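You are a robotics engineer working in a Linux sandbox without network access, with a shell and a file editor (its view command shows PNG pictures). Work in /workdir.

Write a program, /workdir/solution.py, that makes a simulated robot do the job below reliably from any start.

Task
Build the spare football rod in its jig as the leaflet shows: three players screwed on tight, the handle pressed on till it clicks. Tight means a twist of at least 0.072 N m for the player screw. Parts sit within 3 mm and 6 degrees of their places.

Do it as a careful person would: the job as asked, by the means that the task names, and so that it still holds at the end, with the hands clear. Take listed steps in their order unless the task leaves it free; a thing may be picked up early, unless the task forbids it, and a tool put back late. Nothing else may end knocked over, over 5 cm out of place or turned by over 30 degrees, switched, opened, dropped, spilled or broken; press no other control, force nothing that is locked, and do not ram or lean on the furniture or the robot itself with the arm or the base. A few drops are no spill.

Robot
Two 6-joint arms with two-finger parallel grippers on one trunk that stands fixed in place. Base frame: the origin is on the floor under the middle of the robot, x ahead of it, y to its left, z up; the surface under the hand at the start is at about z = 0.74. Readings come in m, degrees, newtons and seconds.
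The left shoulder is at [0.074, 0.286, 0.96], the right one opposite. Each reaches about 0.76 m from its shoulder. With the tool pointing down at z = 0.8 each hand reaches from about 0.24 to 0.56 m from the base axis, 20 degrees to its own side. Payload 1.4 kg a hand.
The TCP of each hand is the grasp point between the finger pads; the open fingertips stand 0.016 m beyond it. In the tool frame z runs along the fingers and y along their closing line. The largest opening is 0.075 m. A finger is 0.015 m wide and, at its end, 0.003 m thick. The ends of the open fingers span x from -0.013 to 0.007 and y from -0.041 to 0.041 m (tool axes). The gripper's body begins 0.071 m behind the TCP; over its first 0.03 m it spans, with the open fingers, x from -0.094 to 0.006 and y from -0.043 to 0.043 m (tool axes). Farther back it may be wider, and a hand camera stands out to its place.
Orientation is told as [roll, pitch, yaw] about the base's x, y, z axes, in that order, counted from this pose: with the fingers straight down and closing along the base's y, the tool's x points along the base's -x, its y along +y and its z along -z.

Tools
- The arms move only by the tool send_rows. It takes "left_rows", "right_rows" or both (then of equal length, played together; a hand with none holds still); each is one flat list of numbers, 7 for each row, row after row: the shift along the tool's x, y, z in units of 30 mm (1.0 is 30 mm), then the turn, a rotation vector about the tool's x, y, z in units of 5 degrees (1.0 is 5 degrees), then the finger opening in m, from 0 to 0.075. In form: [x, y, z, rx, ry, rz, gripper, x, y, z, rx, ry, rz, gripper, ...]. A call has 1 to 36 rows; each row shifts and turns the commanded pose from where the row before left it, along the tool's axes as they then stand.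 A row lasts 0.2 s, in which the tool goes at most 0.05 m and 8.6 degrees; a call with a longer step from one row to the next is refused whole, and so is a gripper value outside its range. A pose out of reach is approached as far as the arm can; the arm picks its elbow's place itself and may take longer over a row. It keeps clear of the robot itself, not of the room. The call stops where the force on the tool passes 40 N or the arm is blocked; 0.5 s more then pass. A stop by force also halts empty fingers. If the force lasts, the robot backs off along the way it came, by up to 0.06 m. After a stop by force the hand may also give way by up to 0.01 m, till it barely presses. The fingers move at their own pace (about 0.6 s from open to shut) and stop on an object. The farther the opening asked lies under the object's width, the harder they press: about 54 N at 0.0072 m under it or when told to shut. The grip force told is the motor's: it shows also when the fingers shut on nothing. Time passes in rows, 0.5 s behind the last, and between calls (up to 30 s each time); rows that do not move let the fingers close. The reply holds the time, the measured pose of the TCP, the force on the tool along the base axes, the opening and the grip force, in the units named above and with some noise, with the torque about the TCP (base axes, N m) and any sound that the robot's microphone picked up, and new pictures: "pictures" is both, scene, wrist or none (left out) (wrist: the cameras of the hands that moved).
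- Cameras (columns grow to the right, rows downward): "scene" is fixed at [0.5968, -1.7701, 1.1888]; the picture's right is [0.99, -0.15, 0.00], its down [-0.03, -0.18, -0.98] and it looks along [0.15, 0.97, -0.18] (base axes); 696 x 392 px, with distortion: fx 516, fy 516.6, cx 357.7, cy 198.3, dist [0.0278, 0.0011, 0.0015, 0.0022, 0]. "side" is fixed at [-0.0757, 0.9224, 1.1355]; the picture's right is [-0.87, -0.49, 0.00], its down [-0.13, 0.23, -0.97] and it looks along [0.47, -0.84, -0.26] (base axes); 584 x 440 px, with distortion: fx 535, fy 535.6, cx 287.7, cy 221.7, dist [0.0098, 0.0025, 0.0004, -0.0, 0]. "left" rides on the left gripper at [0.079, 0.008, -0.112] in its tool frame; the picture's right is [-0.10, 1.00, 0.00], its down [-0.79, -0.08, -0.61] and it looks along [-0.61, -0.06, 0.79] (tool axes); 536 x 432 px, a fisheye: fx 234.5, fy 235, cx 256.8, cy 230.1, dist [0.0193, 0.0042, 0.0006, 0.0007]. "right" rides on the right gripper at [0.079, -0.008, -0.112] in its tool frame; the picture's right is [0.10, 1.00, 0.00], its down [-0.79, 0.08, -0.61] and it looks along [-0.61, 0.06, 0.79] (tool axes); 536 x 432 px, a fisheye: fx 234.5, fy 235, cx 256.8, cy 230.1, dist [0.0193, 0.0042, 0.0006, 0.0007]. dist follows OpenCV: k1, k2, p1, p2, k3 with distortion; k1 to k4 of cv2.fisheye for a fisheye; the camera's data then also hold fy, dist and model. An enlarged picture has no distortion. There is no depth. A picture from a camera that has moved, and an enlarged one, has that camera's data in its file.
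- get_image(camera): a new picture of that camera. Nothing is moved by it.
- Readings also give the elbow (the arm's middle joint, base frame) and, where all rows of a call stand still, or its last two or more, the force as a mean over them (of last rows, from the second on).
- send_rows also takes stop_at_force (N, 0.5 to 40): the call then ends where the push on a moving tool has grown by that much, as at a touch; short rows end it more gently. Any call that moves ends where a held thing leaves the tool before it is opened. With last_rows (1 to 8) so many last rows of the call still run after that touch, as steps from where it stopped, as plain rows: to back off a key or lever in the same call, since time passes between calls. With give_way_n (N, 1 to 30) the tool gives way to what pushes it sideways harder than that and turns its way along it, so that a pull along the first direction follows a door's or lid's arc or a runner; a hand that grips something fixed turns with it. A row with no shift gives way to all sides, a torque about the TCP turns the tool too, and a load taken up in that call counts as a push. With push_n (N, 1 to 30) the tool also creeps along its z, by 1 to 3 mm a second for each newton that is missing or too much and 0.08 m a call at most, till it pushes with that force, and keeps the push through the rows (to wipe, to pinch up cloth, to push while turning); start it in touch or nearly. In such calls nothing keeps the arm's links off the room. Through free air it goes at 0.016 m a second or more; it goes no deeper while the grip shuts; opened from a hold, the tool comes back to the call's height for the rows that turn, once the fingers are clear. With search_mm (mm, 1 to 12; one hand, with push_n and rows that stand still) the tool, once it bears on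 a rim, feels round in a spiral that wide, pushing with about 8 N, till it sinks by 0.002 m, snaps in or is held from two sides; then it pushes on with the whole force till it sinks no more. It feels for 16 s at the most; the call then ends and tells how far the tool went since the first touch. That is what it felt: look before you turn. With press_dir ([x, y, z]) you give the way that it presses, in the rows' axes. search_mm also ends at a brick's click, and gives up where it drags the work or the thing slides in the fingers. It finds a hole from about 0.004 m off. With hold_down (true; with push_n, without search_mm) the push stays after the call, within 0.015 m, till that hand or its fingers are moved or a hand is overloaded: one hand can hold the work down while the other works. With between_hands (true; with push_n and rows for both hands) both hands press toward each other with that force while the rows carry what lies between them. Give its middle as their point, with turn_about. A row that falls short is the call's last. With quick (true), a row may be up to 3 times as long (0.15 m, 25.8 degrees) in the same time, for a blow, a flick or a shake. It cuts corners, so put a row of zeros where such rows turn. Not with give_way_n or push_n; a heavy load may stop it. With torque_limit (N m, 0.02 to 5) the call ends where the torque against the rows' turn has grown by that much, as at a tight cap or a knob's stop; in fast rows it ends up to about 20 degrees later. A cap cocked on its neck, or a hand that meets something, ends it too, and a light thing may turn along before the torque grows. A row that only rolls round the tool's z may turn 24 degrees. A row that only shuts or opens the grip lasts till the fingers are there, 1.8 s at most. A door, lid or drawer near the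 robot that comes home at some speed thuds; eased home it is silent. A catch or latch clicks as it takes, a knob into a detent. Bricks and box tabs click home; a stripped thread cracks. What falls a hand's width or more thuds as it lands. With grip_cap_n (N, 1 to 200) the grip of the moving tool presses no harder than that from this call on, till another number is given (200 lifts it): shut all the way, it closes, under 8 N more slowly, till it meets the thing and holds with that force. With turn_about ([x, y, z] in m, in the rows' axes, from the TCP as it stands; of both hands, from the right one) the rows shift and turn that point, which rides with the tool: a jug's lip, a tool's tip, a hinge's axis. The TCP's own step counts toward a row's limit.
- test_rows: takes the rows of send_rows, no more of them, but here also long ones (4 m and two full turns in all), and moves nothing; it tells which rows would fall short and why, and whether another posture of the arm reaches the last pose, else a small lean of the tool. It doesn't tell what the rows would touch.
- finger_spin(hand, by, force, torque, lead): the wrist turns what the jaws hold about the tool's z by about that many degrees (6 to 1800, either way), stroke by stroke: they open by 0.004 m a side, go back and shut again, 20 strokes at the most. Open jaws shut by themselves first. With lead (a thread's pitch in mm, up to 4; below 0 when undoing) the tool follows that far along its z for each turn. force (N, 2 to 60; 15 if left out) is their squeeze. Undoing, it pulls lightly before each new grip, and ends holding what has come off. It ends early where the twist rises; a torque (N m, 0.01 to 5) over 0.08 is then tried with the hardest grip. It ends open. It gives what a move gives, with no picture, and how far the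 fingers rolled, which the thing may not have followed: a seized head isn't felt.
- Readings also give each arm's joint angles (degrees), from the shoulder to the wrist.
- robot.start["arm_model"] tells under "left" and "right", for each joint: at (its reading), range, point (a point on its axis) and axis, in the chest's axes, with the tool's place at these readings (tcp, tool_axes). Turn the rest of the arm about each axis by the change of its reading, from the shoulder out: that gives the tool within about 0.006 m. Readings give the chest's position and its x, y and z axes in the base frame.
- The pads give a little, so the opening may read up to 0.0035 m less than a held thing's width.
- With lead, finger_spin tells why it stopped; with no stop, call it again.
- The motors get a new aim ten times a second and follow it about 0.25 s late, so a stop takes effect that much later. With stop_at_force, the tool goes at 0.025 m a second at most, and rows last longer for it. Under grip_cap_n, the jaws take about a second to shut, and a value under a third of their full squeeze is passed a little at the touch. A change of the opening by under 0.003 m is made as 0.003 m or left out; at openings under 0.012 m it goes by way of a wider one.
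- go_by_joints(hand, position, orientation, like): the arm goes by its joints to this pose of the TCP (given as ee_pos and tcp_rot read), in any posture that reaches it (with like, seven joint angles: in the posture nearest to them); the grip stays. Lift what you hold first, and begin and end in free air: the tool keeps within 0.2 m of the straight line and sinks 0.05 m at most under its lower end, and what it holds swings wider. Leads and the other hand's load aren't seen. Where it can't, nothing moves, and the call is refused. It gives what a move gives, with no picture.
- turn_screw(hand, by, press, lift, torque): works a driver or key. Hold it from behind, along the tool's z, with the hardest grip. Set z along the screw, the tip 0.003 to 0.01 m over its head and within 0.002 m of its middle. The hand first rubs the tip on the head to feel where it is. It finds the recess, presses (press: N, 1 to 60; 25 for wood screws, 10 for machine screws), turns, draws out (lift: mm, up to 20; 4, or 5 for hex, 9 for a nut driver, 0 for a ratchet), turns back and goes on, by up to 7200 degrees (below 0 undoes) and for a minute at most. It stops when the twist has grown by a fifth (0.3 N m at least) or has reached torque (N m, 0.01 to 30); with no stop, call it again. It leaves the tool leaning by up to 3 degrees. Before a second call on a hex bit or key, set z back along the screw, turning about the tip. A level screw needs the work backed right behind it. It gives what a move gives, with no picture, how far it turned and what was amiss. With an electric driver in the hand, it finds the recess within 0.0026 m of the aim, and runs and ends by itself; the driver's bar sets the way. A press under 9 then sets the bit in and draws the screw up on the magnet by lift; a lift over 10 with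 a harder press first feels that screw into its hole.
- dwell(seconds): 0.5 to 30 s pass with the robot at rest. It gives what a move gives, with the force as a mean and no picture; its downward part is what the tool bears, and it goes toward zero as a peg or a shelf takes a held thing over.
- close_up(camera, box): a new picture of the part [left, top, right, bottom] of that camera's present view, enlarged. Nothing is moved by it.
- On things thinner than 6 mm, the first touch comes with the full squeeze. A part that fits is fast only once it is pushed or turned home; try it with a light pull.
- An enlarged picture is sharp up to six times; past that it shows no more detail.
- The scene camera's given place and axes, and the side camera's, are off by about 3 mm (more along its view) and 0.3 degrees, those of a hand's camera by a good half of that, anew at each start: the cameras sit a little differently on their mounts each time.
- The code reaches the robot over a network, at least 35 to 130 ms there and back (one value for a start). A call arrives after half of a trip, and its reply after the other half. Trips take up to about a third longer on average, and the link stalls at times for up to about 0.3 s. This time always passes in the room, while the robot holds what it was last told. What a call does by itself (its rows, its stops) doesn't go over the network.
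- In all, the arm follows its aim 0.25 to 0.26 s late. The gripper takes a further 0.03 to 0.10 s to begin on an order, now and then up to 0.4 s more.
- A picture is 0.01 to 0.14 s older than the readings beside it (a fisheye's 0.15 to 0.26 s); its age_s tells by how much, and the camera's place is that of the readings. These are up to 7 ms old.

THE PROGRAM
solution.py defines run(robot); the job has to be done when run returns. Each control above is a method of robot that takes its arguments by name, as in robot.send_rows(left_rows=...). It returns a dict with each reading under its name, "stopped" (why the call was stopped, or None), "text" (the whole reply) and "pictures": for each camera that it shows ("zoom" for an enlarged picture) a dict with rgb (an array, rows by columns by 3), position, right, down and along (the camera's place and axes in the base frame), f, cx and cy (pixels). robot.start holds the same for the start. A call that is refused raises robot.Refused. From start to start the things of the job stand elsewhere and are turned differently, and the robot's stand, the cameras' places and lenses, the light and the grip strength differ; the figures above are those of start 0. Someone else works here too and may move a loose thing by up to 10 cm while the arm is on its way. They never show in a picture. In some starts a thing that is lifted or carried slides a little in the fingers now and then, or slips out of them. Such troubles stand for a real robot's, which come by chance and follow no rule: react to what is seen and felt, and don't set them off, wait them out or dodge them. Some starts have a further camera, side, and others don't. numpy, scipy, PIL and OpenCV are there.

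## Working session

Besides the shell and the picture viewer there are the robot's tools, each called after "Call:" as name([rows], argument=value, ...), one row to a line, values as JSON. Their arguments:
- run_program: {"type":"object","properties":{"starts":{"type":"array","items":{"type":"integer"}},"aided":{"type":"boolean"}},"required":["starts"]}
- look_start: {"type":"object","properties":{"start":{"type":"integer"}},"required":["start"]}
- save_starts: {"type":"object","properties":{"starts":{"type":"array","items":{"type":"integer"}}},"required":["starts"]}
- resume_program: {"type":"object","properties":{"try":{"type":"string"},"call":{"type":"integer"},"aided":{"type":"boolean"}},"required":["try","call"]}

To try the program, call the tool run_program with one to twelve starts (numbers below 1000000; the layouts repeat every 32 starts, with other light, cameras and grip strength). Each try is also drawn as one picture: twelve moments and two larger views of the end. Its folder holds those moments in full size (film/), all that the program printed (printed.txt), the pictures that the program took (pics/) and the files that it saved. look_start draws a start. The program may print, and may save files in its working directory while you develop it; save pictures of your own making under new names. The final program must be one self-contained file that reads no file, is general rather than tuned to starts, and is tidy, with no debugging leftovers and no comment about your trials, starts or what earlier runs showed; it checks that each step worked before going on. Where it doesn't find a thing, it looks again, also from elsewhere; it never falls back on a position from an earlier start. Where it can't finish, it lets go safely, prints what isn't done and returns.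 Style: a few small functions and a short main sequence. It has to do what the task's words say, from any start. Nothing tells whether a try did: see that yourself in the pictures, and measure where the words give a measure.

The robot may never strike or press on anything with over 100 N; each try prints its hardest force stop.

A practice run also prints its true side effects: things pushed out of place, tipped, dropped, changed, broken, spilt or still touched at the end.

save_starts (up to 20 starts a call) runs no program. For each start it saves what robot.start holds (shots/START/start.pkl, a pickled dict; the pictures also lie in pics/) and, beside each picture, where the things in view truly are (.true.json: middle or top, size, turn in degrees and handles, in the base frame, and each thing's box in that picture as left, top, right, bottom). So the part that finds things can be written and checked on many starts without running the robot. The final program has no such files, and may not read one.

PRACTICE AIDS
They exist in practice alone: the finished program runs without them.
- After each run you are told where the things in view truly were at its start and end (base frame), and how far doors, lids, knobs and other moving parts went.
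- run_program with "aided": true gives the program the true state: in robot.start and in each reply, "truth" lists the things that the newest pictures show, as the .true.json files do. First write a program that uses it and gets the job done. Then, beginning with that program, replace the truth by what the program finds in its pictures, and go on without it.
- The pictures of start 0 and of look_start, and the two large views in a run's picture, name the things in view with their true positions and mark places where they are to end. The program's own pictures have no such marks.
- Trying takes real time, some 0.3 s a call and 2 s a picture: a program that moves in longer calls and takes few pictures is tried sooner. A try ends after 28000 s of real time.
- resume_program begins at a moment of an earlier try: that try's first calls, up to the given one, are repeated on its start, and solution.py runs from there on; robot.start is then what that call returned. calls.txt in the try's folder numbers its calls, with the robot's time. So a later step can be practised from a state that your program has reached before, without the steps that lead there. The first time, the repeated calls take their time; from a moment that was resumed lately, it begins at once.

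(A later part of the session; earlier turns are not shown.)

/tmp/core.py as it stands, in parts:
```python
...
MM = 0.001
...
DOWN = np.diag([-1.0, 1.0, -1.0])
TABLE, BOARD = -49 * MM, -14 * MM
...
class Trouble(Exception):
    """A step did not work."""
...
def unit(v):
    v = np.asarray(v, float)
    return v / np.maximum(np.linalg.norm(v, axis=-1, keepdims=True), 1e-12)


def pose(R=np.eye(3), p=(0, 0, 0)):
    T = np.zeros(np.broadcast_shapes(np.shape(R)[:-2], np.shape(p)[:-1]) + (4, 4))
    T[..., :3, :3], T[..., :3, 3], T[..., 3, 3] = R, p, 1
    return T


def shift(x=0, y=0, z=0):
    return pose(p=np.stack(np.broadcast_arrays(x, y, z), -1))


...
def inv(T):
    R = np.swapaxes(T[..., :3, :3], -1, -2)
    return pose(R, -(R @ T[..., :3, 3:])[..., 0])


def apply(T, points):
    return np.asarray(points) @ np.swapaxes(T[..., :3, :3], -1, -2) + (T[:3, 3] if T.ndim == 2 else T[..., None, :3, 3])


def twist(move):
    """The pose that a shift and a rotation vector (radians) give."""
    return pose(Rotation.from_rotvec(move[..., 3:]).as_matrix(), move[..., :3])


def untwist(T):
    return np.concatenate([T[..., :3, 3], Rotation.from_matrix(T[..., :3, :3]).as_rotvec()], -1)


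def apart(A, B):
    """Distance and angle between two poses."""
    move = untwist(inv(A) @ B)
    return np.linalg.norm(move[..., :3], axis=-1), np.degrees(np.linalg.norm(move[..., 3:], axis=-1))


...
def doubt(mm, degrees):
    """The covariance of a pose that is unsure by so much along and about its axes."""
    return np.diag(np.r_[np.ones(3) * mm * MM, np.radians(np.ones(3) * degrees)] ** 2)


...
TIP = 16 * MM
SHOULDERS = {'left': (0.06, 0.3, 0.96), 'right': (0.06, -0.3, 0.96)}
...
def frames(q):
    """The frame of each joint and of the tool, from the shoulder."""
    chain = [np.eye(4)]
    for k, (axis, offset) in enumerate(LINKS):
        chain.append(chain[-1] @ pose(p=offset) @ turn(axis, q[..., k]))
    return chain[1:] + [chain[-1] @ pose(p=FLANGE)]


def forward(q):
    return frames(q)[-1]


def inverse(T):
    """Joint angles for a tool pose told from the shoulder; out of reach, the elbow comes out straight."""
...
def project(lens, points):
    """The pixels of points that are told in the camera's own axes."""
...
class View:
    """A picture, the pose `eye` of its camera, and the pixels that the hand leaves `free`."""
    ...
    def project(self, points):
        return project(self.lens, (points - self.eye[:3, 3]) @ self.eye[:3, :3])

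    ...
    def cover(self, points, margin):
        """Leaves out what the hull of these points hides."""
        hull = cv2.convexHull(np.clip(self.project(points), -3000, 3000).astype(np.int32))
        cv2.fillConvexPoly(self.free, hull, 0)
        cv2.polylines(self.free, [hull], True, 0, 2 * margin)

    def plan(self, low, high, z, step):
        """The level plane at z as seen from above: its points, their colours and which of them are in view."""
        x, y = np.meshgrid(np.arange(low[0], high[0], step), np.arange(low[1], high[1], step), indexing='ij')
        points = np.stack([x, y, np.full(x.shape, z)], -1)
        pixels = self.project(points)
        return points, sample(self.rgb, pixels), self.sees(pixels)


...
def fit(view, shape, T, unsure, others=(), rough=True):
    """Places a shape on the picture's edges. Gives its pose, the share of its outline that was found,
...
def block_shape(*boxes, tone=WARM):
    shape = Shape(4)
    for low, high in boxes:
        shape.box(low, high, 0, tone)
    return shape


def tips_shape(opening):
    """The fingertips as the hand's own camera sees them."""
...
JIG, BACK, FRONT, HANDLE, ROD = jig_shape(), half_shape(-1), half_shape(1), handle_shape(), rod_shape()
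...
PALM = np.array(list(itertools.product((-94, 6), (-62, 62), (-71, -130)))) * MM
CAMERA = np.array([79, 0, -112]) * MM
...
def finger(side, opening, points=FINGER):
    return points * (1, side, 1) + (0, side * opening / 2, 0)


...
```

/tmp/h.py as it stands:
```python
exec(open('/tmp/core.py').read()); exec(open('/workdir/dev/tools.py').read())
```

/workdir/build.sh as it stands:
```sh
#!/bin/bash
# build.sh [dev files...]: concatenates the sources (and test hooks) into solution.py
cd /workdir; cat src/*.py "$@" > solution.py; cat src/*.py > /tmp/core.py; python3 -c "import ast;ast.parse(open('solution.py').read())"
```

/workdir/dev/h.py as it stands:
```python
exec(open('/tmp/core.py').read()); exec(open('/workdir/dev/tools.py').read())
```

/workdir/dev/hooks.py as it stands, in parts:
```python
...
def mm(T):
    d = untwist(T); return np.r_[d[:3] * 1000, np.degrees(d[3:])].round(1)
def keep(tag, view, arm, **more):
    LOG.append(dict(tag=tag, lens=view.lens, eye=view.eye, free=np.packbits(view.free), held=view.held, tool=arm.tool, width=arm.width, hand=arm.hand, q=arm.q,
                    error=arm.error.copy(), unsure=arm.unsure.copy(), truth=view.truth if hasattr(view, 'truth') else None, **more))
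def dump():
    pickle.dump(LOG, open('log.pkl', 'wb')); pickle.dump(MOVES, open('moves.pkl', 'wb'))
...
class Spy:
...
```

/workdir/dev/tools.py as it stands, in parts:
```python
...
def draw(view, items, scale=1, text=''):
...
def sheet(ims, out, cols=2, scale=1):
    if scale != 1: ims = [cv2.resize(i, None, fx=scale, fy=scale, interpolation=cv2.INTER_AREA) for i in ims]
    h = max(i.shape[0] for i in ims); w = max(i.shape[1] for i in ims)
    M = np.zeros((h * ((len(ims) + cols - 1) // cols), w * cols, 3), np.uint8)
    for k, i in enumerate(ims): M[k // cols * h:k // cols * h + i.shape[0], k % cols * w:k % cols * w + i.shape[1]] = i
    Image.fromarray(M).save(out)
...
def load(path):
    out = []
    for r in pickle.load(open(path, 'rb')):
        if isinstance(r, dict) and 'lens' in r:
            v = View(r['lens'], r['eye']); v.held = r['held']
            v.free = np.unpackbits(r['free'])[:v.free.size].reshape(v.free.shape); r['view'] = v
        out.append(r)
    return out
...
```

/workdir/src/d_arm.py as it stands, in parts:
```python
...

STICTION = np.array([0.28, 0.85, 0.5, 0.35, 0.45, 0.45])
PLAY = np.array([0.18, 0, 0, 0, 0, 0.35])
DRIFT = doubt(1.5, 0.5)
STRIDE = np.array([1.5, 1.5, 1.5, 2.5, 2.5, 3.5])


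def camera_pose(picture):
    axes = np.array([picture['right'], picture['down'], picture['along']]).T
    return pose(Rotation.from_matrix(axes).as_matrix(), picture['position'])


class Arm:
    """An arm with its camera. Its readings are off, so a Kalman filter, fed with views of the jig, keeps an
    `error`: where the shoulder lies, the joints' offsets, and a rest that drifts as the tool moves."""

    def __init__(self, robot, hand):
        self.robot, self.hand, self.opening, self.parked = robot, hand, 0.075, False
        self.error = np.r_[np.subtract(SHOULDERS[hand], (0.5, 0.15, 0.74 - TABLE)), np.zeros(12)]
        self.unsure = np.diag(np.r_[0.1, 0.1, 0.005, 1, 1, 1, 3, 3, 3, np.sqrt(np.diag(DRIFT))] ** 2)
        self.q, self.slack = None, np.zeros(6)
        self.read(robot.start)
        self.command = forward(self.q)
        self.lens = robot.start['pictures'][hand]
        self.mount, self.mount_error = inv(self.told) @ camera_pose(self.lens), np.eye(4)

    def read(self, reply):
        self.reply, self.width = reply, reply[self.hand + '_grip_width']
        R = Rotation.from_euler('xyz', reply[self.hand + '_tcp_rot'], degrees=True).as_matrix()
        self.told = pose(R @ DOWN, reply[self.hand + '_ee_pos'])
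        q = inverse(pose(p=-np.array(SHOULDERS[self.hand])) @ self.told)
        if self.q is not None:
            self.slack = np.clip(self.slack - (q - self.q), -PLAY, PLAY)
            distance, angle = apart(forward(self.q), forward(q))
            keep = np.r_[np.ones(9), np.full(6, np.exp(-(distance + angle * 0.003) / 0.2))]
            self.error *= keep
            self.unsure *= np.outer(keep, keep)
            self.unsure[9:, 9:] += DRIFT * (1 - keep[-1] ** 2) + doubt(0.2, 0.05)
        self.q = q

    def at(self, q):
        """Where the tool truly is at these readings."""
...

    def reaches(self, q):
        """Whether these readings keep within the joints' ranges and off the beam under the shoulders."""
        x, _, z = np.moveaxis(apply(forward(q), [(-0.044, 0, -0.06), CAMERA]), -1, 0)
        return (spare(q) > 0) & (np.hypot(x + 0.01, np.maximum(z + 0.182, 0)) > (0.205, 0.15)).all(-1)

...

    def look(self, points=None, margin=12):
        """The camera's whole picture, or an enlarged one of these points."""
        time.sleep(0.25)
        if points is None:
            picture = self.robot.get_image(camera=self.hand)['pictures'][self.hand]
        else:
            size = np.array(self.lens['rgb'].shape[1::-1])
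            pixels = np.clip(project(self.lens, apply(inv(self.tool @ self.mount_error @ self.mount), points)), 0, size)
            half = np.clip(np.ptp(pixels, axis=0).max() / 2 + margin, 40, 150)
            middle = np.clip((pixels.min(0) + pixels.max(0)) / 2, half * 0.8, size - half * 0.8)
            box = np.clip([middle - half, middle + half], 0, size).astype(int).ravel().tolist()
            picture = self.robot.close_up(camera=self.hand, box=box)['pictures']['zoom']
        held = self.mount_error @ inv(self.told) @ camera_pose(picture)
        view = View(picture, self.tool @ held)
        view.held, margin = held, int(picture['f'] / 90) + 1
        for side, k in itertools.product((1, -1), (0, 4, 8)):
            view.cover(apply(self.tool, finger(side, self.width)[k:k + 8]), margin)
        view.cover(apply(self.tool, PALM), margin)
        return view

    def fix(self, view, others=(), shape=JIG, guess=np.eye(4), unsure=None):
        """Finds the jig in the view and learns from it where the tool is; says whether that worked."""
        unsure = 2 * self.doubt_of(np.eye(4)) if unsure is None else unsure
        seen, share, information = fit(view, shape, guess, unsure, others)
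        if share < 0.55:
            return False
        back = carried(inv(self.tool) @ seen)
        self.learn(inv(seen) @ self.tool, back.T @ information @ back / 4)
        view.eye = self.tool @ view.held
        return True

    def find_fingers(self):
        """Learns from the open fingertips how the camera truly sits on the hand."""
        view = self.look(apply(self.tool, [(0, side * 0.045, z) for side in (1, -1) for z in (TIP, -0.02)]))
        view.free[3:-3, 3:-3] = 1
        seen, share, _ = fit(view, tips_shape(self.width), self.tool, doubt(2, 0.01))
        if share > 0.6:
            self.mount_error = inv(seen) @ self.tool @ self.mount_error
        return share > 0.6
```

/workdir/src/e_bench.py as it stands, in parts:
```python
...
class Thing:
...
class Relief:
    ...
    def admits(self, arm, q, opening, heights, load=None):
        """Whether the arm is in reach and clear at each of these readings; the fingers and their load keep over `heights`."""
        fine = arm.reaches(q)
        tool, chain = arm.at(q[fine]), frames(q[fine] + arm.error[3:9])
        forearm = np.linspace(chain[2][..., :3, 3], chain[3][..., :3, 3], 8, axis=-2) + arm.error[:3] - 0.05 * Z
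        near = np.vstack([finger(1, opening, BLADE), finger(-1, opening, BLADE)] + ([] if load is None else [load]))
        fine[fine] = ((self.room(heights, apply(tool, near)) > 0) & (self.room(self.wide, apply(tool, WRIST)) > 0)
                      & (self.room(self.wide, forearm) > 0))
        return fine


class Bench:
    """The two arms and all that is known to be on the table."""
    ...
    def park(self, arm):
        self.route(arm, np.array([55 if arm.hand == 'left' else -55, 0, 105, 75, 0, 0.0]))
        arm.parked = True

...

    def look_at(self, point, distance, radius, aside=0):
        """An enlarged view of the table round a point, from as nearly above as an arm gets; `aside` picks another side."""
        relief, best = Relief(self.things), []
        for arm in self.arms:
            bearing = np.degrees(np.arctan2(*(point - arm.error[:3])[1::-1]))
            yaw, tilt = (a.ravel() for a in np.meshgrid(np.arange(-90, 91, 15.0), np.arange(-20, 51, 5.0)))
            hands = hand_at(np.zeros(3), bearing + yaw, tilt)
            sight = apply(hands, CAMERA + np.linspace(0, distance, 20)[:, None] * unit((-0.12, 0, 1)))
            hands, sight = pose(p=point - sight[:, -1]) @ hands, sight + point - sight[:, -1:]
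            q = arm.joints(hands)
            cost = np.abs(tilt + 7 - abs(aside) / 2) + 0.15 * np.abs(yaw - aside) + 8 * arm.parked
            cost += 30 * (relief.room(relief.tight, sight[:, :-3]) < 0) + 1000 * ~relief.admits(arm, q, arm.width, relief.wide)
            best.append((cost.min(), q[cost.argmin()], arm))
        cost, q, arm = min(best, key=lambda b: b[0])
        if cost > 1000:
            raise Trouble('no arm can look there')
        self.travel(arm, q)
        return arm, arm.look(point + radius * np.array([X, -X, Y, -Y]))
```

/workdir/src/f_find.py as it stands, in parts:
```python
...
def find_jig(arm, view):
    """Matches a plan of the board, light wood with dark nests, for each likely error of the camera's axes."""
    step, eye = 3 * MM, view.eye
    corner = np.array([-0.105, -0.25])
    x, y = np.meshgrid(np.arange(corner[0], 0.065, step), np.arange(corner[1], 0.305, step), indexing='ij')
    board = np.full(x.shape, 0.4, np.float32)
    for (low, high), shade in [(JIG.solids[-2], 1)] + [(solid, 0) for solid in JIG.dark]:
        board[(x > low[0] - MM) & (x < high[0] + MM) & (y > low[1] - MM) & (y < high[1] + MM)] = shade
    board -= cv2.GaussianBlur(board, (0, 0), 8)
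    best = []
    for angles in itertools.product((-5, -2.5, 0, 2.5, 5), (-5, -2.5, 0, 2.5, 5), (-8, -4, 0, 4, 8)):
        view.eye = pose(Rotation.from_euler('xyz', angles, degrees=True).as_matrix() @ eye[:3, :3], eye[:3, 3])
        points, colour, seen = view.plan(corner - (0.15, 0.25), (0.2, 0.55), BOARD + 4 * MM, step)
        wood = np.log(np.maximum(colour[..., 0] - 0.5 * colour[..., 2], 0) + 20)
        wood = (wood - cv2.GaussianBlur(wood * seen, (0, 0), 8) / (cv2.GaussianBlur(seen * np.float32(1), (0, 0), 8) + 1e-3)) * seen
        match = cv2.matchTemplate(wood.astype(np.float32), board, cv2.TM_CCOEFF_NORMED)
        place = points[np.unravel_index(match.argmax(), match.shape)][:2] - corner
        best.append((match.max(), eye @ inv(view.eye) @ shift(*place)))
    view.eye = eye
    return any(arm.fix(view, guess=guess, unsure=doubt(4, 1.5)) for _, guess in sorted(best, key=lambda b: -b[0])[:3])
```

View /tmp/a.png

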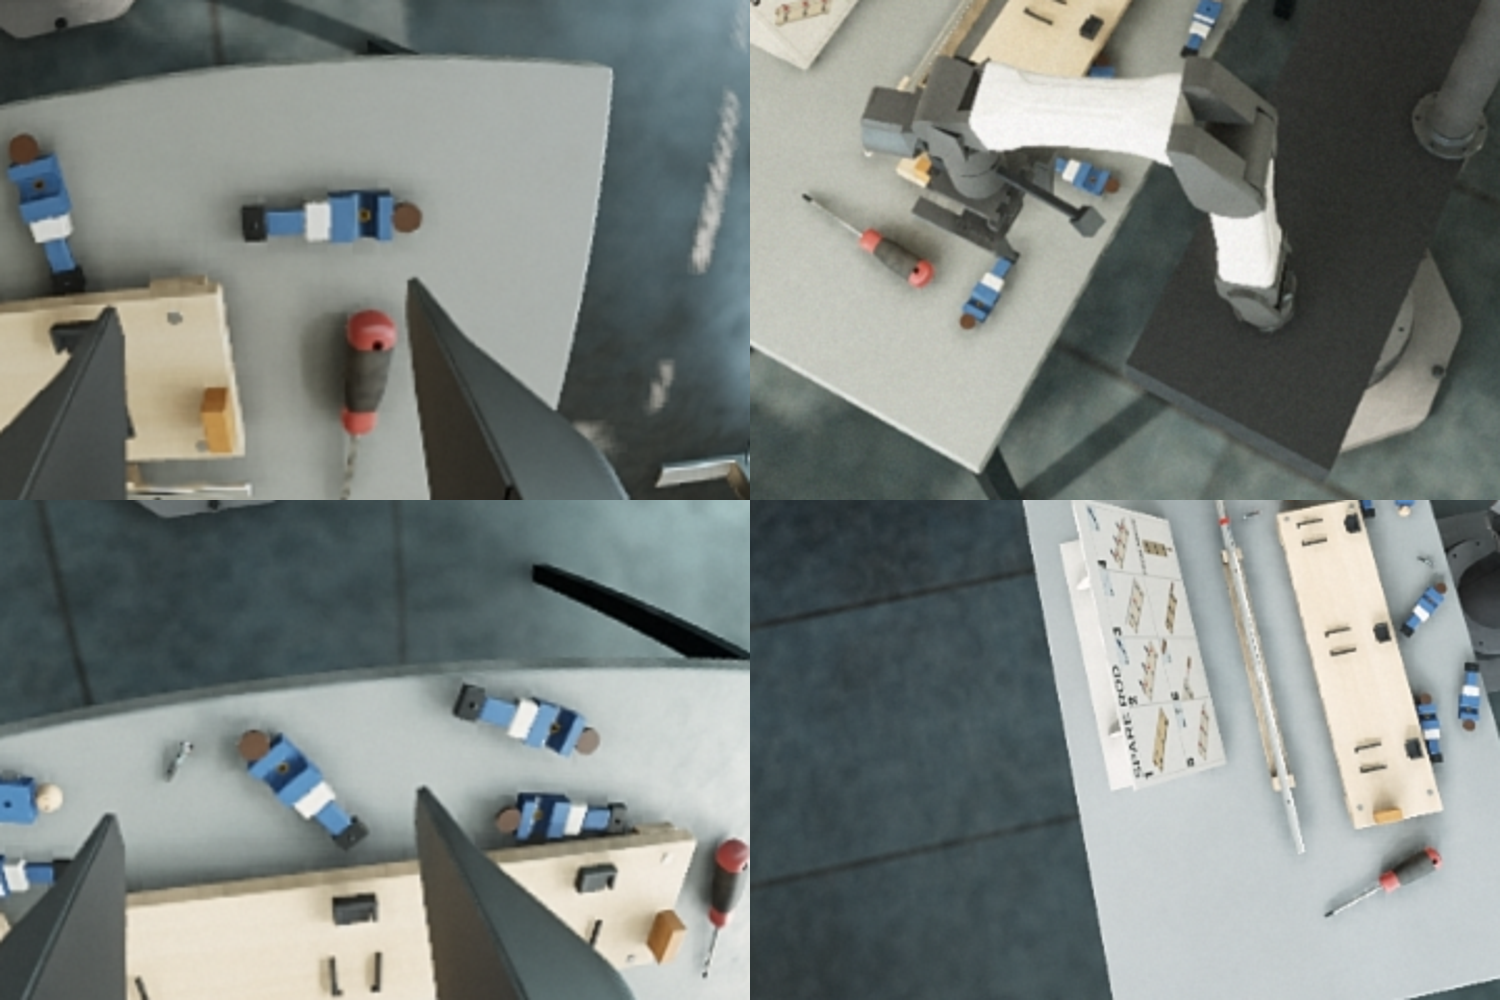

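```bash
cd /workdir && python3 - <<'E'
import re
s=open('src/d_arm.py').read()
a=s.index('STICTION ='); b=s.index('    def reaches(')
s=s[:a]+'''STICTION = np.array([0.28, 0.85, 0.5, 0.35, 0.45, 0.45])
PLAY = np.array([0.18, 0, 0, 0, 0, 0.2])
DRIFT = doubt(1.0, 0.4)
STRIDE = np.array([1.5, 1.5, 1.5, 2.5, 2.5, 3.5])
BASE, OFFSET, SAG, MOUNT, REST = (slice(a, b) for a, b in ((0, 3), (3, 9), (9, 12), (12, 18), (18, 24)))


def camera_axes(picture):
    return Rotation.from_matrix(np.array([picture['right'], picture['down'], picture['along']]).T).as_matrix()


class Arm:
    """An arm with its camera. Its readings are off, so a Kalman filter, fed with views of the jig and the fingers,
    keeps an `error`: the shoulder's place, the joints' offsets and sag, the camera's seat, and a rest that drifts."""

    def __init__(self, robot, hand):
        self.robot, self.hand, self.opening, self.parked = robot, hand, 0.075, False
        self.side = 1 if hand == 'left' else -1
        self.error = np.r_[np.subtract(SHOULDERS[hand], (0.5, 0.15, 0.74 - TABLE)), np.zeros(6), 0.15, 0.5, 0.8, np.zeros(12)]
        self.unsure = np.diag(np.r_[0.1, 0.1, 0.005, 1, 1, 1, 3, 3, 3, 0.3, 0.4, 0.4,
                                    np.diag(doubt((2, 2, 3), 0.35)) ** 0.5, np.diag(DRIFT) ** 0.5] ** 2)
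        self.q, self.slack = None, np.zeros(6)
        self.read(robot.start)
        self.command = forward(self.q)
        self.lens = robot.start['pictures'][hand]
        self.seat = pose(self.told[:3, :3].T @ camera_axes(self.lens), CAMERA + self.side * 7.7 * MM * Y)

    def read(self, reply):
        self.reply, self.width = reply, reply[self.hand + '_grip_width']
        R = Rotation.from_euler('xyz', reply[self.hand + '_tcp_rot'], degrees=True).as_matrix()
        self.told = pose(R @ DOWN, reply[self.hand + '_ee_pos'])
        q = inverse(pose(p=-np.array(SHOULDERS[self.hand])) @ self.told)
        if self.q is not None:
            self.slack = np.clip(self.slack - (q - self.q), -PLAY, PLAY)
            distance, angle = apart(forward(self.q), forward(q))
            keep = np.r_[np.ones(18), np.full(6, np.exp(-(distance + angle * 0.003) / 0.2))]
            self.error *= keep
            self.unsure *= np.outer(keep, keep)
            self.unsure[REST, REST] += DRIFT * (1 - keep[-1] ** 2) + doubt(0.2, 0.05)
        self.q = q

    def bend(self, q, error):
        """What the joints' true angles have beyond their readings."""
        return error[..., OFFSET] + error[..., SAG] * np.sin(np.radians(q[..., 1:4].cumsum(-1))) @ np.eye(6)[1:4]

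    def at(self, q, error=None):
        """Where the tool truly is at these readings."""
        error = self.error if error is None else error
        return pose(p=error[..., BASE]) @ forward(q + self.bend(q, error)) @ twist(error[..., REST])

    def joints(self, T):
        """The readings at which the tool truly is at T."""
        q = inverse(pose(p=-self.error[BASE]) @ T @ inv(twist(self.error[REST])))
        return q - self.bend(q - self.bend(q, self.error), self.error)

    @property
    def tool(self):
        return self.at(self.q + self.slack)

    def mount(self, error):
        return self.seat @ twist(error[..., MOUNT])

    def camera(self, error):
        return self.at(self.q + self.slack, error) @ self.mount(error)

    def effect(self, shown):
        """How a pose that depends on `error` follows each part of it."""
        return untwist(inv(shown(self.error)) @ shown(self.error + 1e-6 * np.eye(24))).T / 1e-6

    def doubt_of(self, T):
        """How unsure the arm is of where a thing that lies at T shows in its pictures."""
        effect = self.effect(lambda error: inv(self.camera(error)) @ T)
        return effect @ self.unsure @ effect.T

    def learn(self, shown, seen, information):
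        """Takes in the pose `seen` that a picture gives for what `shown` works out from the error."""
        noise = np.linalg.inv(information + np.linalg.inv(doubt(1000, 300))) + doubt(0.1, 0.05)
        before = self.error.copy()
        for _ in range(3):
            effect = self.effect(shown)
            gain = self.unsure @ effect.T @ np.linalg.inv(effect @ self.unsure @ effect.T + noise)
            self.error = before + gain @ (untwist(inv(shown(self.error)) @ seen) + effect @ (self.error - before))
        self.unsure -= gain @ effect @ self.unsure

'''+s[b:]
a=s.index('    def look(')
s=s[:a]+'''    def look(self, points=None, margin=12):
        """The camera's whole picture, or an enlarged one of these points."""
        time.sleep(0.25)
        if points is None:
            picture = self.robot.get_image(camera=self.hand)['pictures'][self.hand]
        else:
            size = np.array(self.lens['rgb'].shape[1::-1])
            pixels = np.clip(project(self.lens, apply(inv(self.camera(self.error)), points)), 0, size)
            half = np.clip(np.ptp(pixels, axis=0).max() / 2 + margin, 40, 150)
            middle = np.clip((pixels.min(0) + pixels.max(0)) / 2, half * 0.8, size - half * 0.8)
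            box = np.clip([middle - half, middle + half], 0, size).astype(int).ravel().tolist()
            picture = self.robot.close_up(camera=self.hand, box=box)['pictures']['zoom']
        aside = pose((self.told @ self.seat)[:3, :3].T @ camera_axes(picture))
        view = View(picture, self.camera(self.error) @ aside)
        view.aside, margin = aside, int(picture['f'] / 90) + 1
        for side, k in itertools.product((1, -1), (0, 4, 8)):
            view.cover(apply(self.tool, finger(side, self.width)[k:k + 8]), margin)
        view.cover(apply(self.tool, PALM), margin)
        return view

    def fix(self, view, others=(), shape=JIG, guess=np.eye(4), unsure=None):
        """Finds the jig in the view and learns from it where the tool is; says whether that worked."""
        unsure = 2 * self.doubt_of(np.eye(4)) if unsure is None else unsure
        seen, share, information = fit(view, shape, guess, unsure, others)
        if share < 0.55:
            return False
        self.learn(lambda error: inv(self.camera(error)), inv(self.camera(self.error)) @ seen, information / 4)
        view.eye = self.camera(self.error) @ view.aside
        return True

    def find_fingers(self):
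        """Learns from the open fingertips how the camera truly sits on the hand."""
        view = self.look(apply(self.tool, [(0, side * 0.045, z) for side in (1, -1) for z in (TIP, -0.02)]))
        view.free[3:-3, 3:-3] = 1
        seen, share, information = fit(view, tips_shape(self.width), self.tool, doubt(2, 0.3))
        if share > 0.6:
            self.learn(lambda error: inv(self.mount(error)), inv(self.camera(self.error)) @ seen, information / 16)
        return share > 0.6
'''
open('src/d_arm.py','w').write(s)
s=open('src/e_bench.py').read()
s=s.replace("frames(q[fine] + arm.error[3:9])","frames(q[fine] + arm.error[OFFSET])").replace("arm.error[:3]","arm.error[BASE]").replace("55 if arm.hand == 'left' else -55","55 * arm.side")
s=s.replace("unit((-0.12, 0, 1))","unit((-0.27, 0, 1))").replace("tilt + 7 -","tilt + 15 -")
open('src/e_bench.py','w').write(s)
s=open('src/f_find.py').read()
s=s.replace("""        place = points[np.unravel""","""        off = np.linalg.norm(points[:match.shape[0], :match.shape[1], :2] - corner, axis=-1)
        match[off > 0.07 + 3 * arm.unsure[0, 0] ** 0.5] = -1
        place = points[np.unravel""")
open('src/f_find.py','w').write(s)
s=open('dev/hooks.py').read()
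s=s.replace("held=view.held","aside=view.aside, mount=arm.mount(arm.error)")
open('dev/hooks.py','w').write(s)
s=open('dev/tools.py').read()
s=s.replace("v.held = r['held']","v.aside = r.get('aside')")
open('dev/tools.py','w').write(s)
E
cat > /tmp/t.py <<'E'
exec(open('/workdir/dev/h.py').read())
class R: pass
for run,st in (('013_start1',1),('013_start10',10)):
  L=load(f'/workdir/runs/{run}/log.pkl')
  for hand in ('left','right'):
    rb=R(); rb.start=pickle.load(open(f'/workdir/shots/{st}/start.pkl','rb'))
    a=Arm(rb,hand); res=[]; nis=[]
    for r in L:
        if r['hand']!=hand: continue
        told=pose(p=SHOULDERS[hand])@forward(r['q'])
        a.read({hand+'_grip_width':r['width'],hand+'_ee_pos':told[:3,3],hand+'_tcp_rot':Rotation.from_matrix(told[:3,:3]@DOWN).as_euler('xyz',degrees=True)})
        if 'slack' in r: a.slack=np.clip(r['slack'],-PLAY,PLAY)
        v=r['view']; v.aside=pose((a.told@a.seat)[:3,:3].T@camera_axes(r['lens']))
        if r['tag']=='jig' and r['share']>.6:
            eye=r['true']@r['held']; v.eye=a.camera(a.error)@v.aside
            guess=v.eye@inv(eye); before=a.tool; D=a.doubt_of(np.eye(4))
            if not res: a.error[:2]+=(eye[:2,3]-v.eye[:2,3]); v.eye=a.camera(a.error)@v.aside; guess=v.eye@inv(eye)
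            a.fix(v,guess=guess,unsure=doubt(1,.5)); res.append(mm(inv(before)@a.tool)); g=untwist(guess); nis.append(g@np.linalg.solve(D,g))
        elif r['tag']=='finger':
            v.eye=a.camera(a.error)@v.aside; a.look=lambda *x:v; a.find_fingers(); print('   mount',mm(a.mount(a.error)@inv(a.seat)), np.sqrt(np.diag(a.unsure)[12:15])*1000)
    res=np.array(res); print(run,hand,'first',np.abs(res[1:5]).max(0),'later rms',np.sqrt((res[5:]**2).mean(0)),'nis',np.median(nis[3:]).round(1),np.max(nis[3:]).round(1),a.error[:3]*1000,a.error[3:12])
E
./build.sh && python3 /tmp/t.py
```

```text
   mount [-1.  -1.6  0.9 -0.   0.   0.1] [0.832 0.836 0.58 ]
   mount [-1.  -1.8  0.8  0.1 -0.3  0.1] [0.577 0.431 0.359]
   mount [-1.  -1.8  0.7  0.1 -0.3  0.1] [0.495 0.349 0.285]
013_start1 left first [0.8 1.8 2.8 0.9 0.6 0.3] later rms [0.823 0.651 0.752 0.309 0.337 0.249] nis 3.5 8.1 [-421.078  112.808  174.014] [ 0.176 -0.088 -0.061  2.734 -0.479 -3.479 -0.027  0.811  0.832]
   mount [-1.2  1.3  5.3 -0.   0.2 -0.1] [0.817 0.814 0.565]
   mount [-1.3  1.3  5.4  0.   0.1 -0.1] [0.618 0.466 0.377]
   mount [-1.4  1.3  5.5  0.1  0.1 -0.1] [0.525 0.359 0.296]
013_start1 right first [2.1 1.8 1.7 0.4 0.4 0.6] later rms [0.637 0.559 0.56  0.219 0.145 0.185] nis 1.8 4.5 [-436.019 -489.499  174.829] [ 0.148  0.009 -0.489 -0.113 -0.767 -0.528  0.255  0.416  0.892]
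   mount [-1.3 -1.3  1.2  0.   0.   0. ] [0.83  0.834 0.573]
   mount [-1.3 -1.3  1.2  0.1 -0.2  0.1] [0.587 0.432 0.352]
   mount [-1.2 -1.3  1.   0.2 -0.3  0. ] [0.499 0.347 0.28 ]
013_start10 left first [1.9 1.8 1.3 0.5 0.5 0.4] later rms [1.105 0.626 0.917 0.333 0.327 0.315] nis 4.3 14.6 [-472.753  211.157  170.863] [ 0.599 -0.429 -0.413  2.993 -1.65   0.369  0.255  0.654  1.034]
   mount [-0.1  1.7  0.7 -0.   0.1 -0.1] [0.836 0.835 0.584]
   mount [-0.2  1.7  0.6  0.2 -0.  -0.1] [0.68  0.53  0.382]
   mount [-0.3  1.6  0.7  0.1 -0.  -0.1] [0.58  0.406 0.303]
013_start10 right first [1.4 4.9 1.2 0.5 0.4 0.2] later rms [1.039 1.317 1.042 0.41  0.299 0.219] nis 4.5 38.1 [-474.52  -579.067  171.638] [-0.09   1.527 -1.739  5.227 -1.282 -0.907 -0.182  0.012  0.253]
```

```bash
cd /workdir && cat >> src/f_find.py <<'E'


def round_about(point, radius):
    return np.asarray(point) + radius * np.array([X, -X, Y, -Y])


def calibrate(bench):
    """Finds the jig, and lets each arm learn its errors from several views of it."""
    left, right = bench.arms
    if not find_jig(left, left.look()):
        raise Trouble('the jig was not found')
    right.error[BASE] = left.error[BASE] + np.subtract(SHOULDERS['right'], SHOULDERS['left'])
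    right.unsure[BASE, BASE] = left.unsure[BASE, BASE] + np.eye(3) * 0.006 ** 2
    find_jig(right, right.look())
    for arm in bench.arms:
        arm.find_fingers()
        for y, aside in ((0.19, 0), (0.05, 70), (0.15, -70), (0.1, 0)):
            _, view = bench.look_at(np.array([-0.02, arm.side * y, BOARD]), 0.22, 0.12, aside, [arm])
            print(arm.hand, arm.fix(view), end=' ')
        arm.find_fingers()
E
python3 - <<'E'
s=open('/workdir/src/e_bench.py').read()
s=s.replace("def look_at(self, point, distance, radius, aside=0):","def look_at(self, point, distance, radius, aside=0, arms=None):").replace("""        for arm in self.arms:
            bearing""","""        for arm in arms or self.arms:
            bearing""")
open('/workdir/src/e_bench.py','w').write(s)
E
cat > dev/e8.py <<'E'

def run(robot):
    robot = Spy(robot)
    bench = Bench(robot)
    bench.things += [Thing(block_shape(((230, -700, 0), (400, 600, 270)), ((-300, -750, 0), (250, 600, 40)), ((0, -560, 0), (130, -400, 235))), shift(z=TABLE))]
    try:
        calibrate(bench)
        for x, y in [(-.16, -.55), (0.02, -.6), (.06, -.45), (-.16, -.35), (-.02, -.33), (.15, -.35), (.15, -.15), (-.16, -.15), (-.16, .05), (.15, 0.05), (.15, .25), (-.16, .25), (-.16, .42), (.06, .42)]:
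            try:
                a, v = bench.look_at(np.array([x, y, TABLE]), 0.3, 0.125)
                keep('tile', v, a, P=(x, y))
            except Trouble as e:
                print(x, y, e)
    finally:
        dump()
E
./build.sh dev/hooks.py dev/e8.py
```

```text
(no output)
```

Call:
run_program(starts=[3,5,7,9,10,11], aided=true)

```text
start 3: the program ran to its end; ended at 141 s after 84 calls; force stops 0; side effects: none; picture: runs/014_start3/film.png
truly, at the start (base frame, m): drilled steel rod middle [0.58, 0.068, 0.762], turned 92.0 degrees; player back half middle [0.253, 0.509, 0.749], turned -171.0 degrees; player front half middle [0.298, -0.001, 0.747], turned 83.0 degrees; player back half middle [0.292, 0.311, 0.749], turned -18.0 degrees; player front half middle [0.293, -0.204, 0.747], turned 65.0 degrees; player back half middle [0.332, 0.117, 0.749], turned -177.0 degrees; player front half middle [0.355, -0.404, 0.747], turned -106.0 degrees; player screw middle [0.285, -0.12, 0.743], turned 143.0 degrees; player screw middle [0.257, -0.32, 0.743], turned 117.0 degrees; player screw middle [0.337, -0.304, 0.743], turned 166.0 degrees; rod handle middle [0.516, -0.234, 0.756], turned -95.0 degrees; screw block middle [0.385, -0.24, 0.75], turned -90.0 degrees; electric cross screwdriver middle [0.5, -0.391, 0.899], turned 0.0 degrees; way bar (green end pushed in: it drives in; red: o middle [0.5, -0.396, 0.848], slid to 0.005 (shut -0.005, open 0.005); electric cross screwdriver shaft middle [0.5, -0.39, 0.795], turned to -0.0 degrees (shut 0.0, open 360.0); tool block middle [0.5, -0.39, 0.775], turned 0.0 degrees
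truly, at the end (base frame, m): drilled steel rod middle [0.58, 0.068, 0.762], turned 92.0 degrees; player back half middle [0.253, 0.509, 0.749], turned -171.0 degrees; player front half middle [0.298, -0.001, 0.747], turned 83.0 degrees; player back half middle [0.292, 0.311, 0.749], turned -18.0 degrees; player front half middle [0.293, -0.204, 0.747], turned 65.0 degrees; player back half middle [0.332, 0.117, 0.749], turned -177.0 degrees; player front half middle [0.355, -0.404, 0.747], turned -106.0 degrees; player screw middle [0.285, -0.12, 0.743], turned 143.0 degrees; player screw middle [0.257, -0.32, 0.743], turned 117.0 degrees; player screw middle [0.337, -0.304, 0.743], turned 166.0 degrees; rod handle middle [0.516, -0.234, 0.756], turned -95.0 degrees; cross screwdriver middle [0.408, 0.484, 0.755], turned -17.0 degrees; electric cross screwdriver middle [0.5, -0.391, 0.899], turned 0.0 degrees; way bar (green end pushed in: it drives in; red: o middle [0.5, -0.396, 0.848], slid to 0.005 (shut -0.005, open 0.005); electric cross screwdriver shaft middle [0.5, -0.39, 0.795], turned to -0.0 degrees (shut 0.0, open 360.0); tool block middle [0.5, -0.39, 0.775], turned 0.0 degrees
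truly, parts that move: way bar (green end pushed in: it drives in; red: o slides from -5 (shut) to 5 (open) mm: 5 at the start, 5 to 5 on the way, 5 at the end; electric cross screwdriver shaft turns from 0 (shut) to 360 (open) degrees: -0 at the start, -0 to -0 on the way, -0 at the end
left True left True left True left True right True right True right True right True

start 5: the program ran to its end; ended at 121 s after 82 calls; force stops 0; side effects: none; picture: runs/014_start5/film.png
truly, at the start (base frame, m): drilled steel rod middle [0.621, 0.259, 0.762], turned 95.0 degrees; player back half middle [0.35, 0.586, 0.749], turned 162.0 degrees; player front half middle [0.336, 0.13, 0.747], turned 2.0 degrees; player back half middle [0.357, 0.413, 0.749], turned -37.0 degrees; player front half middle [0.355, -0.022, 0.747], turned 19.0 degrees; player back half middle [0.345, 0.286, 0.749], turned 159.0 degrees; player front half middle [0.647, -0.137, 0.747], turned 78.0 degrees; player screw middle [0.348, -0.198, 0.743], turned 120.0 degrees; player screw middle [0.482, -0.019, 0.743], turned -110.0 degrees; player screw middle [0.424, -0.169, 0.743], turned 177.0 degrees; rod handle middle [0.51, -0.123, 0.756], turned -98.0 degrees; screw block middle [0.435, -0.09, 0.75], turned -90.0 degrees; electric cross screwdriver middle [0.55, -0.241, 0.899], turned 0.0 degrees; way bar (green end pushed in: it drives in; red: o middle [0.55, -0.246, 0.848], slid to 0.005 (shut -0.005, open 0.005); electric cross screwdriver shaft middle [0.55, -0.24, 0.795], turned to -0.0 degrees (shut 0.0, open 360.0); tool block middle [0.55, -0.24, 0.775], turned 0.0 degrees
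truly, at the end (base frame, m): drilled steel rod middle [0.621, 0.259, 0.762], turned 95.0 degrees; player back half middle [0.35, 0.586, 0.749], turned 162.0 degrees; player front half middle [0.336, 0.13, 0.747], turned 2.0 degrees; player back half middle [0.357, 0.413, 0.749], turned -37.0 degrees; player front half middle [0.355, -0.022, 0.747], turned 19.0 degrees; player back half middle [0.345, 0.286, 0.749], turned 159.0 degrees; player front half middle [0.647, -0.137, 0.747], turned 78.0 degrees; player screw middle [0.348, -0.198, 0.743], turned 120.0 degrees; player screw middle [0.482, -0.019, 0.743], turned -110.0 degrees; player screw middle [0.424, -0.169, 0.743], turned 177.0 degrees; rod handle middle [0.51, -0.123, 0.756], turned -98.0 degrees; cross screwdriver middle [0.509, 0.637, 0.755], turned -10.0 degrees; rod rest middle [0.621, 0.259, 0.751], turned -85.0 degrees
truly, parts that move: way bar (green end pushed in: it drives in; red: o slides from -5 (shut) to 5 (open) mm: 5 at the start, 5 to 5 on the way, 5 at the end; electric cross screwdriver shaft turns from 0 (shut) to 360 (open) degrees: -0 at the start, -0 to -0 on the way, -0 at the end
left True left True left True left True right True right True right True right True

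start 7: the program ran to its end; ended at 129 s after 82 calls; force stops 0; side effects: none; picture: runs/014_start7/film.png
truly, at the start (base frame, m): drilled steel rod middle [0.605, 0.24, 0.762], turned 90.0 degrees; player back half middle [0.33, 0.541, 0.749], turned 0.0 degrees; player front half middle [0.356, 0.114, 0.747], turned -10.0 degrees; player back half middle [0.377, 0.261, 0.749], turned -17.0 degrees; player front half middle [0.365, -0.02, 0.747], turned -9.0 degrees; player back half middle [0.655, 0.168, 0.749], turned -180.0 degrees; player front half middle [0.368, -0.337, 0.747], turned -151.0 degrees; player screw middle [0.304, -0.142, 0.743], turned -69.0 degrees; player screw middle [0.502, -0.105, 0.743], turned 7.0 degrees; player screw middle [0.649, -0.056, 0.743], turned -115.0 degrees; rod handle middle [0.593, -0.159, 0.756], turned -73.0 degrees; screw block middle [0.435, -0.14, 0.75], turned -90.0 degrees; electric cross screwdriver middle [0.55, -0.291, 0.899], turned 0.0 degrees; cross screwdriver middle [0.478, 0.537, 0.755], turned 20.0 degrees; way bar (green end pushed in: it drives in; red: o middle [0.55, -0.296, 0.848], slid to 0.005 (shut -0.005, open 0.005); electric cross screwdriver shaft middle [0.55, -0.29, 0.795], turned to -0.0 degrees (shut 0.0, open 360.0)
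truly, at the end (base frame, m): drilled steel rod middle [0.605, 0.24, 0.762], turned 90.0 degrees; player back half middle [0.33, 0.541, 0.749], turned 0.0 degrees; player front half middle [0.356, 0.114, 0.747], turned -10.0 degrees; player back half middle [0.377, 0.261, 0.749], turned -17.0 degrees; player front half middle [0.365, -0.02, 0.747], turned -9.0 degrees; player back half middle [0.655, 0.168, 0.749], turned -180.0 degrees; player front half middle [0.368, -0.337, 0.747], turned -151.0 degrees; player screw middle [0.304, -0.142, 0.743], turned -69.0 degrees; player screw middle [0.502, -0.105, 0.743], turned 7.0 degrees; player screw middle [0.649, -0.056, 0.743], turned -115.0 degrees; rod handle middle [0.593, -0.159, 0.756], turned -73.0 degrees; cross screwdriver middle [0.478, 0.537, 0.755], turned 20.0 degrees; rod rest middle [0.605, 0.24, 0.751], turned -90.0 degrees; electric cross screwdriver middle [0.55, -0.291, 0.899], turned 0.0 degrees; way bar (green end pushed in: it drives in; red: o middle [0.55, -0.296, 0.848], slid to 0.005 (shut -0.005, open 0.005); electric cross screwdriver shaft middle [0.55, -0.29, 0.795], turned to -0.0 degrees (shut 0.0, open 360.0)
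truly, parts that move: way bar (green end pushed in: it drives in; red: o slides from -5 (shut) to 5 (open) mm: 5 at the start, 5 to 5 on the way, 5 at the end; electric cross screwdriver shaft turns from 0 (shut) to 360 (open) degrees: -0 at the start, -0 to -0 on the way, -0 at the end
left True left True left True left True right True right True right True right True

start 9: the program ran to its end; ended at 129 s after 80 calls; force stops 0; side effects: none; picture: runs/014_start9/film.png
truly, at the start (base frame, m): drilled steel rod middle [0.596, 0.031, 0.762], turned 91.0 degrees; player back half middle [0.366, 0.405, 0.749], turned -1.0 degrees; player front half middle [0.362, -0.229, 0.747], turned 21.0 degrees; player back half middle [0.343, 0.222, 0.749], turned 94.0 degrees; player front half middle [0.302, -0.05, 0.747], turned -175.0 degrees; player back half middle [0.373, 0.109, 0.749], turned -154.0 degrees; player front half middle [0.296, -0.25, 0.747], turned -178.0 degrees; player screw middle [0.703, -0.131, 0.743], turned 107.0 degrees; player screw middle [0.42, -0.381, 0.743], turned -9.0 degrees; player screw middle [0.372, -0.399, 0.743], turned -153.0 degrees; rod handle middle [0.519, -0.328, 0.756], turned -81.0 degrees; screw block middle [0.435, -0.29, 0.75], turned -90.0 degrees; electric cross screwdriver middle [0.55, -0.441, 0.899], turned 0.0 degrees; way bar (green end pushed in: it drives in; red: o middle [0.55, -0.446, 0.848], slid to 0.005 (shut -0.005, open 0.005); cross screwdriver middle [0.536, 0.419, 0.755], turned -6.0 degrees; electric cross screwdriver shaft middle [0.55, -0.44, 0.795], turned to -0.0 degrees (shut 0.0, open 360.0)
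truly, at the end (base frame, m): drilled steel rod middle [0.596, 0.031, 0.762], turned 91.0 degrees; player back half middle [0.366, 0.405, 0.749], turned -1.0 degrees; player front half middle [0.362, -0.229, 0.747], turned 21.0 degrees; player back half middle [0.343, 0.222, 0.749], turned 94.0 degrees; player front half middle [0.302, -0.05, 0.747], turned -175.0 degrees; player back half middle [0.373, 0.109, 0.749], turned -154.0 degrees; player front half middle [0.296, -0.25, 0.747], turned -178.0 degrees; player screw middle [0.703, -0.131, 0.743], turned 107.0 degrees; player screw middle [0.42, -0.381, 0.743], turned -9.0 degrees; player screw middle [0.372, -0.399, 0.743], turned -153.0 degrees; rod handle middle [0.519, -0.328, 0.756], turned -81.0 degrees; cross screwdriver middle [0.536, 0.419, 0.755], turned -6.0 degrees; electric cross screwdriver middle [0.55, -0.441, 0.899], turned 0.0 degrees; screw block middle [0.435, -0.29, 0.75], turned -90.0 degrees; way bar (green end pushed in: it drives in; red: o middle [0.55, -0.446, 0.848], slid to 0.005 (shut -0.005, open 0.005); electric cross screwdriver shaft middle [0.55, -0.44, 0.795], turned to -0.0 degrees (shut 0.0, open 360.0)
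truly, parts that move: way bar (green end pushed in: it drives in; red: o slides from -5 (shut) to 5 (open) mm: 5 at the start, 5 to 5 on the way, 5 at the end; electric cross screwdriver shaft turns from 0 (shut) to 360 (open) degrees: -0 at the start, -0 to -0 on the way, -0 at the end
left True left True left True left True right True right True right True right True

start 10: the program ran to its end; ended at 127 s after 78 calls; force stops 0; side effects: none; picture: runs/014_start10/film.png
truly, at the start (base frame, m): drilled steel rod middle [0.674, 0.071, 0.762], turned 91.0 degrees; player back half middle [0.467, 0.413, 0.749], turned -75.0 degrees; player front half middle [0.383, -0.037, 0.747], turned -143.0 degrees; player back half middle [0.417, 0.281, 0.749], turned 17.0 degrees; player front half middle [0.405, -0.215, 0.747], turned -6.0 degrees; player back half middle [0.406, 0.089, 0.749], turned -151.0 degrees; player front half middle [0.468, -0.379, 0.747], turned 116.0 degrees; player screw middle [0.617, -0.13, 0.743], turned -178.0 degrees; player screw middle [0.488, -0.316, 0.743], turned -121.0 degrees; player screw middle [0.35, -0.177, 0.743], turned 140.0 degrees; rod handle middle [0.601, -0.274, 0.756], turned -93.0 degrees; screw block middle [0.485, -0.24, 0.75], turned -90.0 degrees; electric cross screwdriver middle [0.6, -0.391, 0.899], turned 0.0 degrees; way bar (green end pushed in: it drives in; red: o middle [0.6, -0.396, 0.848], slid to 0.005 (shut -0.005, open 0.005); electric cross screwdriver shaft middle [0.6, -0.39, 0.795], turned to -0.0 degrees (shut 0.0, open 360.0); tool block middle [0.6, -0.39, 0.775], turned 0.0 degrees
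truly, at the end (base frame, m): drilled steel rod middle [0.674, 0.071, 0.762], turned 91.0 degrees; player back half middle [0.467, 0.413, 0.749], turned -75.0 degrees; player front half middle [0.383, -0.037, 0.747], turned -143.0 degrees; player back half middle [0.417, 0.281, 0.749], turned 17.0 degrees; player front half middle [0.405, -0.215, 0.747], turned -6.0 degrees; player back half middle [0.406, 0.089, 0.749], turned -151.0 degrees; player front half middle [0.468, -0.379, 0.747], turned 116.0 degrees; player screw middle [0.617, -0.13, 0.743], turned -178.0 degrees; player screw middle [0.488, -0.316, 0.743], turned -121.0 degrees; player screw middle [0.35, -0.177, 0.743], turned 140.0 degrees; rod handle middle [0.601, -0.274, 0.756], turned -93.0 degrees; cross screwdriver middle [0.645, 0.474, 0.755], turned 20.0 degrees; electric cross screwdriver middle [0.6, -0.391, 0.899], turned 0.0 degrees; way bar (green end pushed in: it drives in; red: o middle [0.6, -0.396, 0.848], slid to 0.005 (shut -0.005, open 0.005); screw block middle [0.485, -0.24, 0.75], turned -90.0 degrees
truly, parts that move: way bar (green end pushed in: it drives in; red: o slides from -5 (shut) to 5 (open) mm: 5 at the start, 5 to 5 on the way, 5 at the end; electric cross screwdriver shaft turns from 0 (shut) to 360 (open) degrees: -0 at the start, -0 to -0 on the way, -0 at the end
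left True left True left True left True right True right True right True right True

start 11: the program ran to its end; ended at 134 s after 80 calls; force stops 0; side effects: none; picture: runs/014_start11/film.png
truly, at the start (base frame, m): drilled steel rod middle [0.687, 0.099, 0.762], turned 90.0 degrees; player back half middle [0.353, 0.219, 0.749], turned -20.0 degrees; player front half middle [0.359, -0.157, 0.747], turned -13.0 degrees; player back half middle [0.432, 0.254, 0.749], turned 174.0 degrees; player front half middle [0.427, -0.168, 0.747], turned 172.0 degrees; player back half middle [0.387, 0.063, 0.749], turned 127.0 degrees; player front half middle [0.4, -0.399, 0.747], turned 156.0 degrees; player screw middle [0.405, -0.297, 0.743], turned -98.0 degrees; player screw middle [0.633, -0.159, 0.743], turned -103.0 degrees; player screw middle [0.359, -0.017, 0.743], turned -109.0 degrees; rod handle middle [0.564, -0.224, 0.756], turned -78.0 degrees; screw block middle [0.485, -0.24, 0.75], turned -90.0 degrees; electric cross screwdriver middle [0.6, -0.391, 0.899], turned 0.0 degrees; way bar (green end pushed in: it drives in; red: o middle [0.6, -0.396, 0.848], slid to 0.005 (shut -0.005, open 0.005); electric cross screwdriver shaft middle [0.6, -0.39, 0.795], turned to -0.0 degrees (shut 0.0, open 360.0); tool block middle [0.6, -0.39, 0.775], turned 0.0 degrees
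truly, at the end (base frame, m): drilled steel rod middle [0.687, 0.099, 0.762], turned 90.0 degrees; player back half middle [0.353, 0.219, 0.749], turned -20.0 degrees; player front half middle [0.359, -0.157, 0.747], turned -13.0 degrees; player back half middle [0.432, 0.254, 0.749], turned 174.0 degrees; player front half middle [0.427, -0.168, 0.747], turned 172.0 degrees; player back half middle [0.387, 0.063, 0.749], turned 127.0 degrees; player front half middle [0.4, -0.399, 0.747], turned 156.0 degrees; player screw middle [0.405, -0.297, 0.743], turned -98.0 degrees; player screw middle [0.633, -0.159, 0.743], turned -103.0 degrees; player screw middle [0.359, -0.017, 0.743], turned -109.0 degrees; rod handle middle [0.564, -0.224, 0.756], turned -78.0 degrees; cross screwdriver middle [0.574, 0.472, 0.755], turned 16.0 degrees; electric cross screwdriver middle [0.6, -0.391, 0.899], turned 0.0 degrees; way bar (green end pushed in: it drives in; red: o middle [0.6, -0.396, 0.848], slid to 0.005 (shut -0.005, open 0.005); screw block middle [0.485, -0.24, 0.75], turned -90.0 degrees; rod rest middle [0.687, 0.099, 0.751], turned -90.0 degrees
truly, parts that move: way bar (green end pushed in: it drives in; red: o slides from -5 (shut) to 5 (open) mm: 5 at the start, 5 to 5 on the way, 5 at the end; electric cross screwdriver shaft turns from 0 (shut) to 360 (open) degrees: -0 at the start, -0 to -0 on the way, -0 at the end
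left True left True left True left True right True right True right True right True
```

```bash
cd /workdir && cat > /tmp/t.py <<'E'
exec(open('/workdir/dev/h.py').read())
L=load('/workdir/runs/014_start10/log.pkl')
sheet([draw(r['view'],[],1,'%s %s'%(r['hand'],r['P'])) for r in L],'/tmp/a.png',5,0.62)
print([r['view'].rgb.shape for r in L][:3])
ims=[]
for n in (3,5,7,9,10,11):
    L=load(f'/workdir/runs/014_start{n}/log.pkl')
    best=None
    for r in L:
        v=r['view']; P,c,s=v.plan((-.3,-.72),(.3,.6),TABLE+.005,.0017)
        ray=unit(v.eye[:3,3]-P); w=s*ray[...,2]
        if best is None: best=w*0; out=c*0
        out[w>best]=c[w>best]; best=np.maximum(best,w)
    ims.append(out[::-1,::-1].clip(0,255).astype(np.uint8))
sheet(ims,'/tmp/b.png',2)
E
python3 /tmp/t.py
```

```text
[(536, 536, 3), (536, 536, 3), (536, 536, 3)]
```

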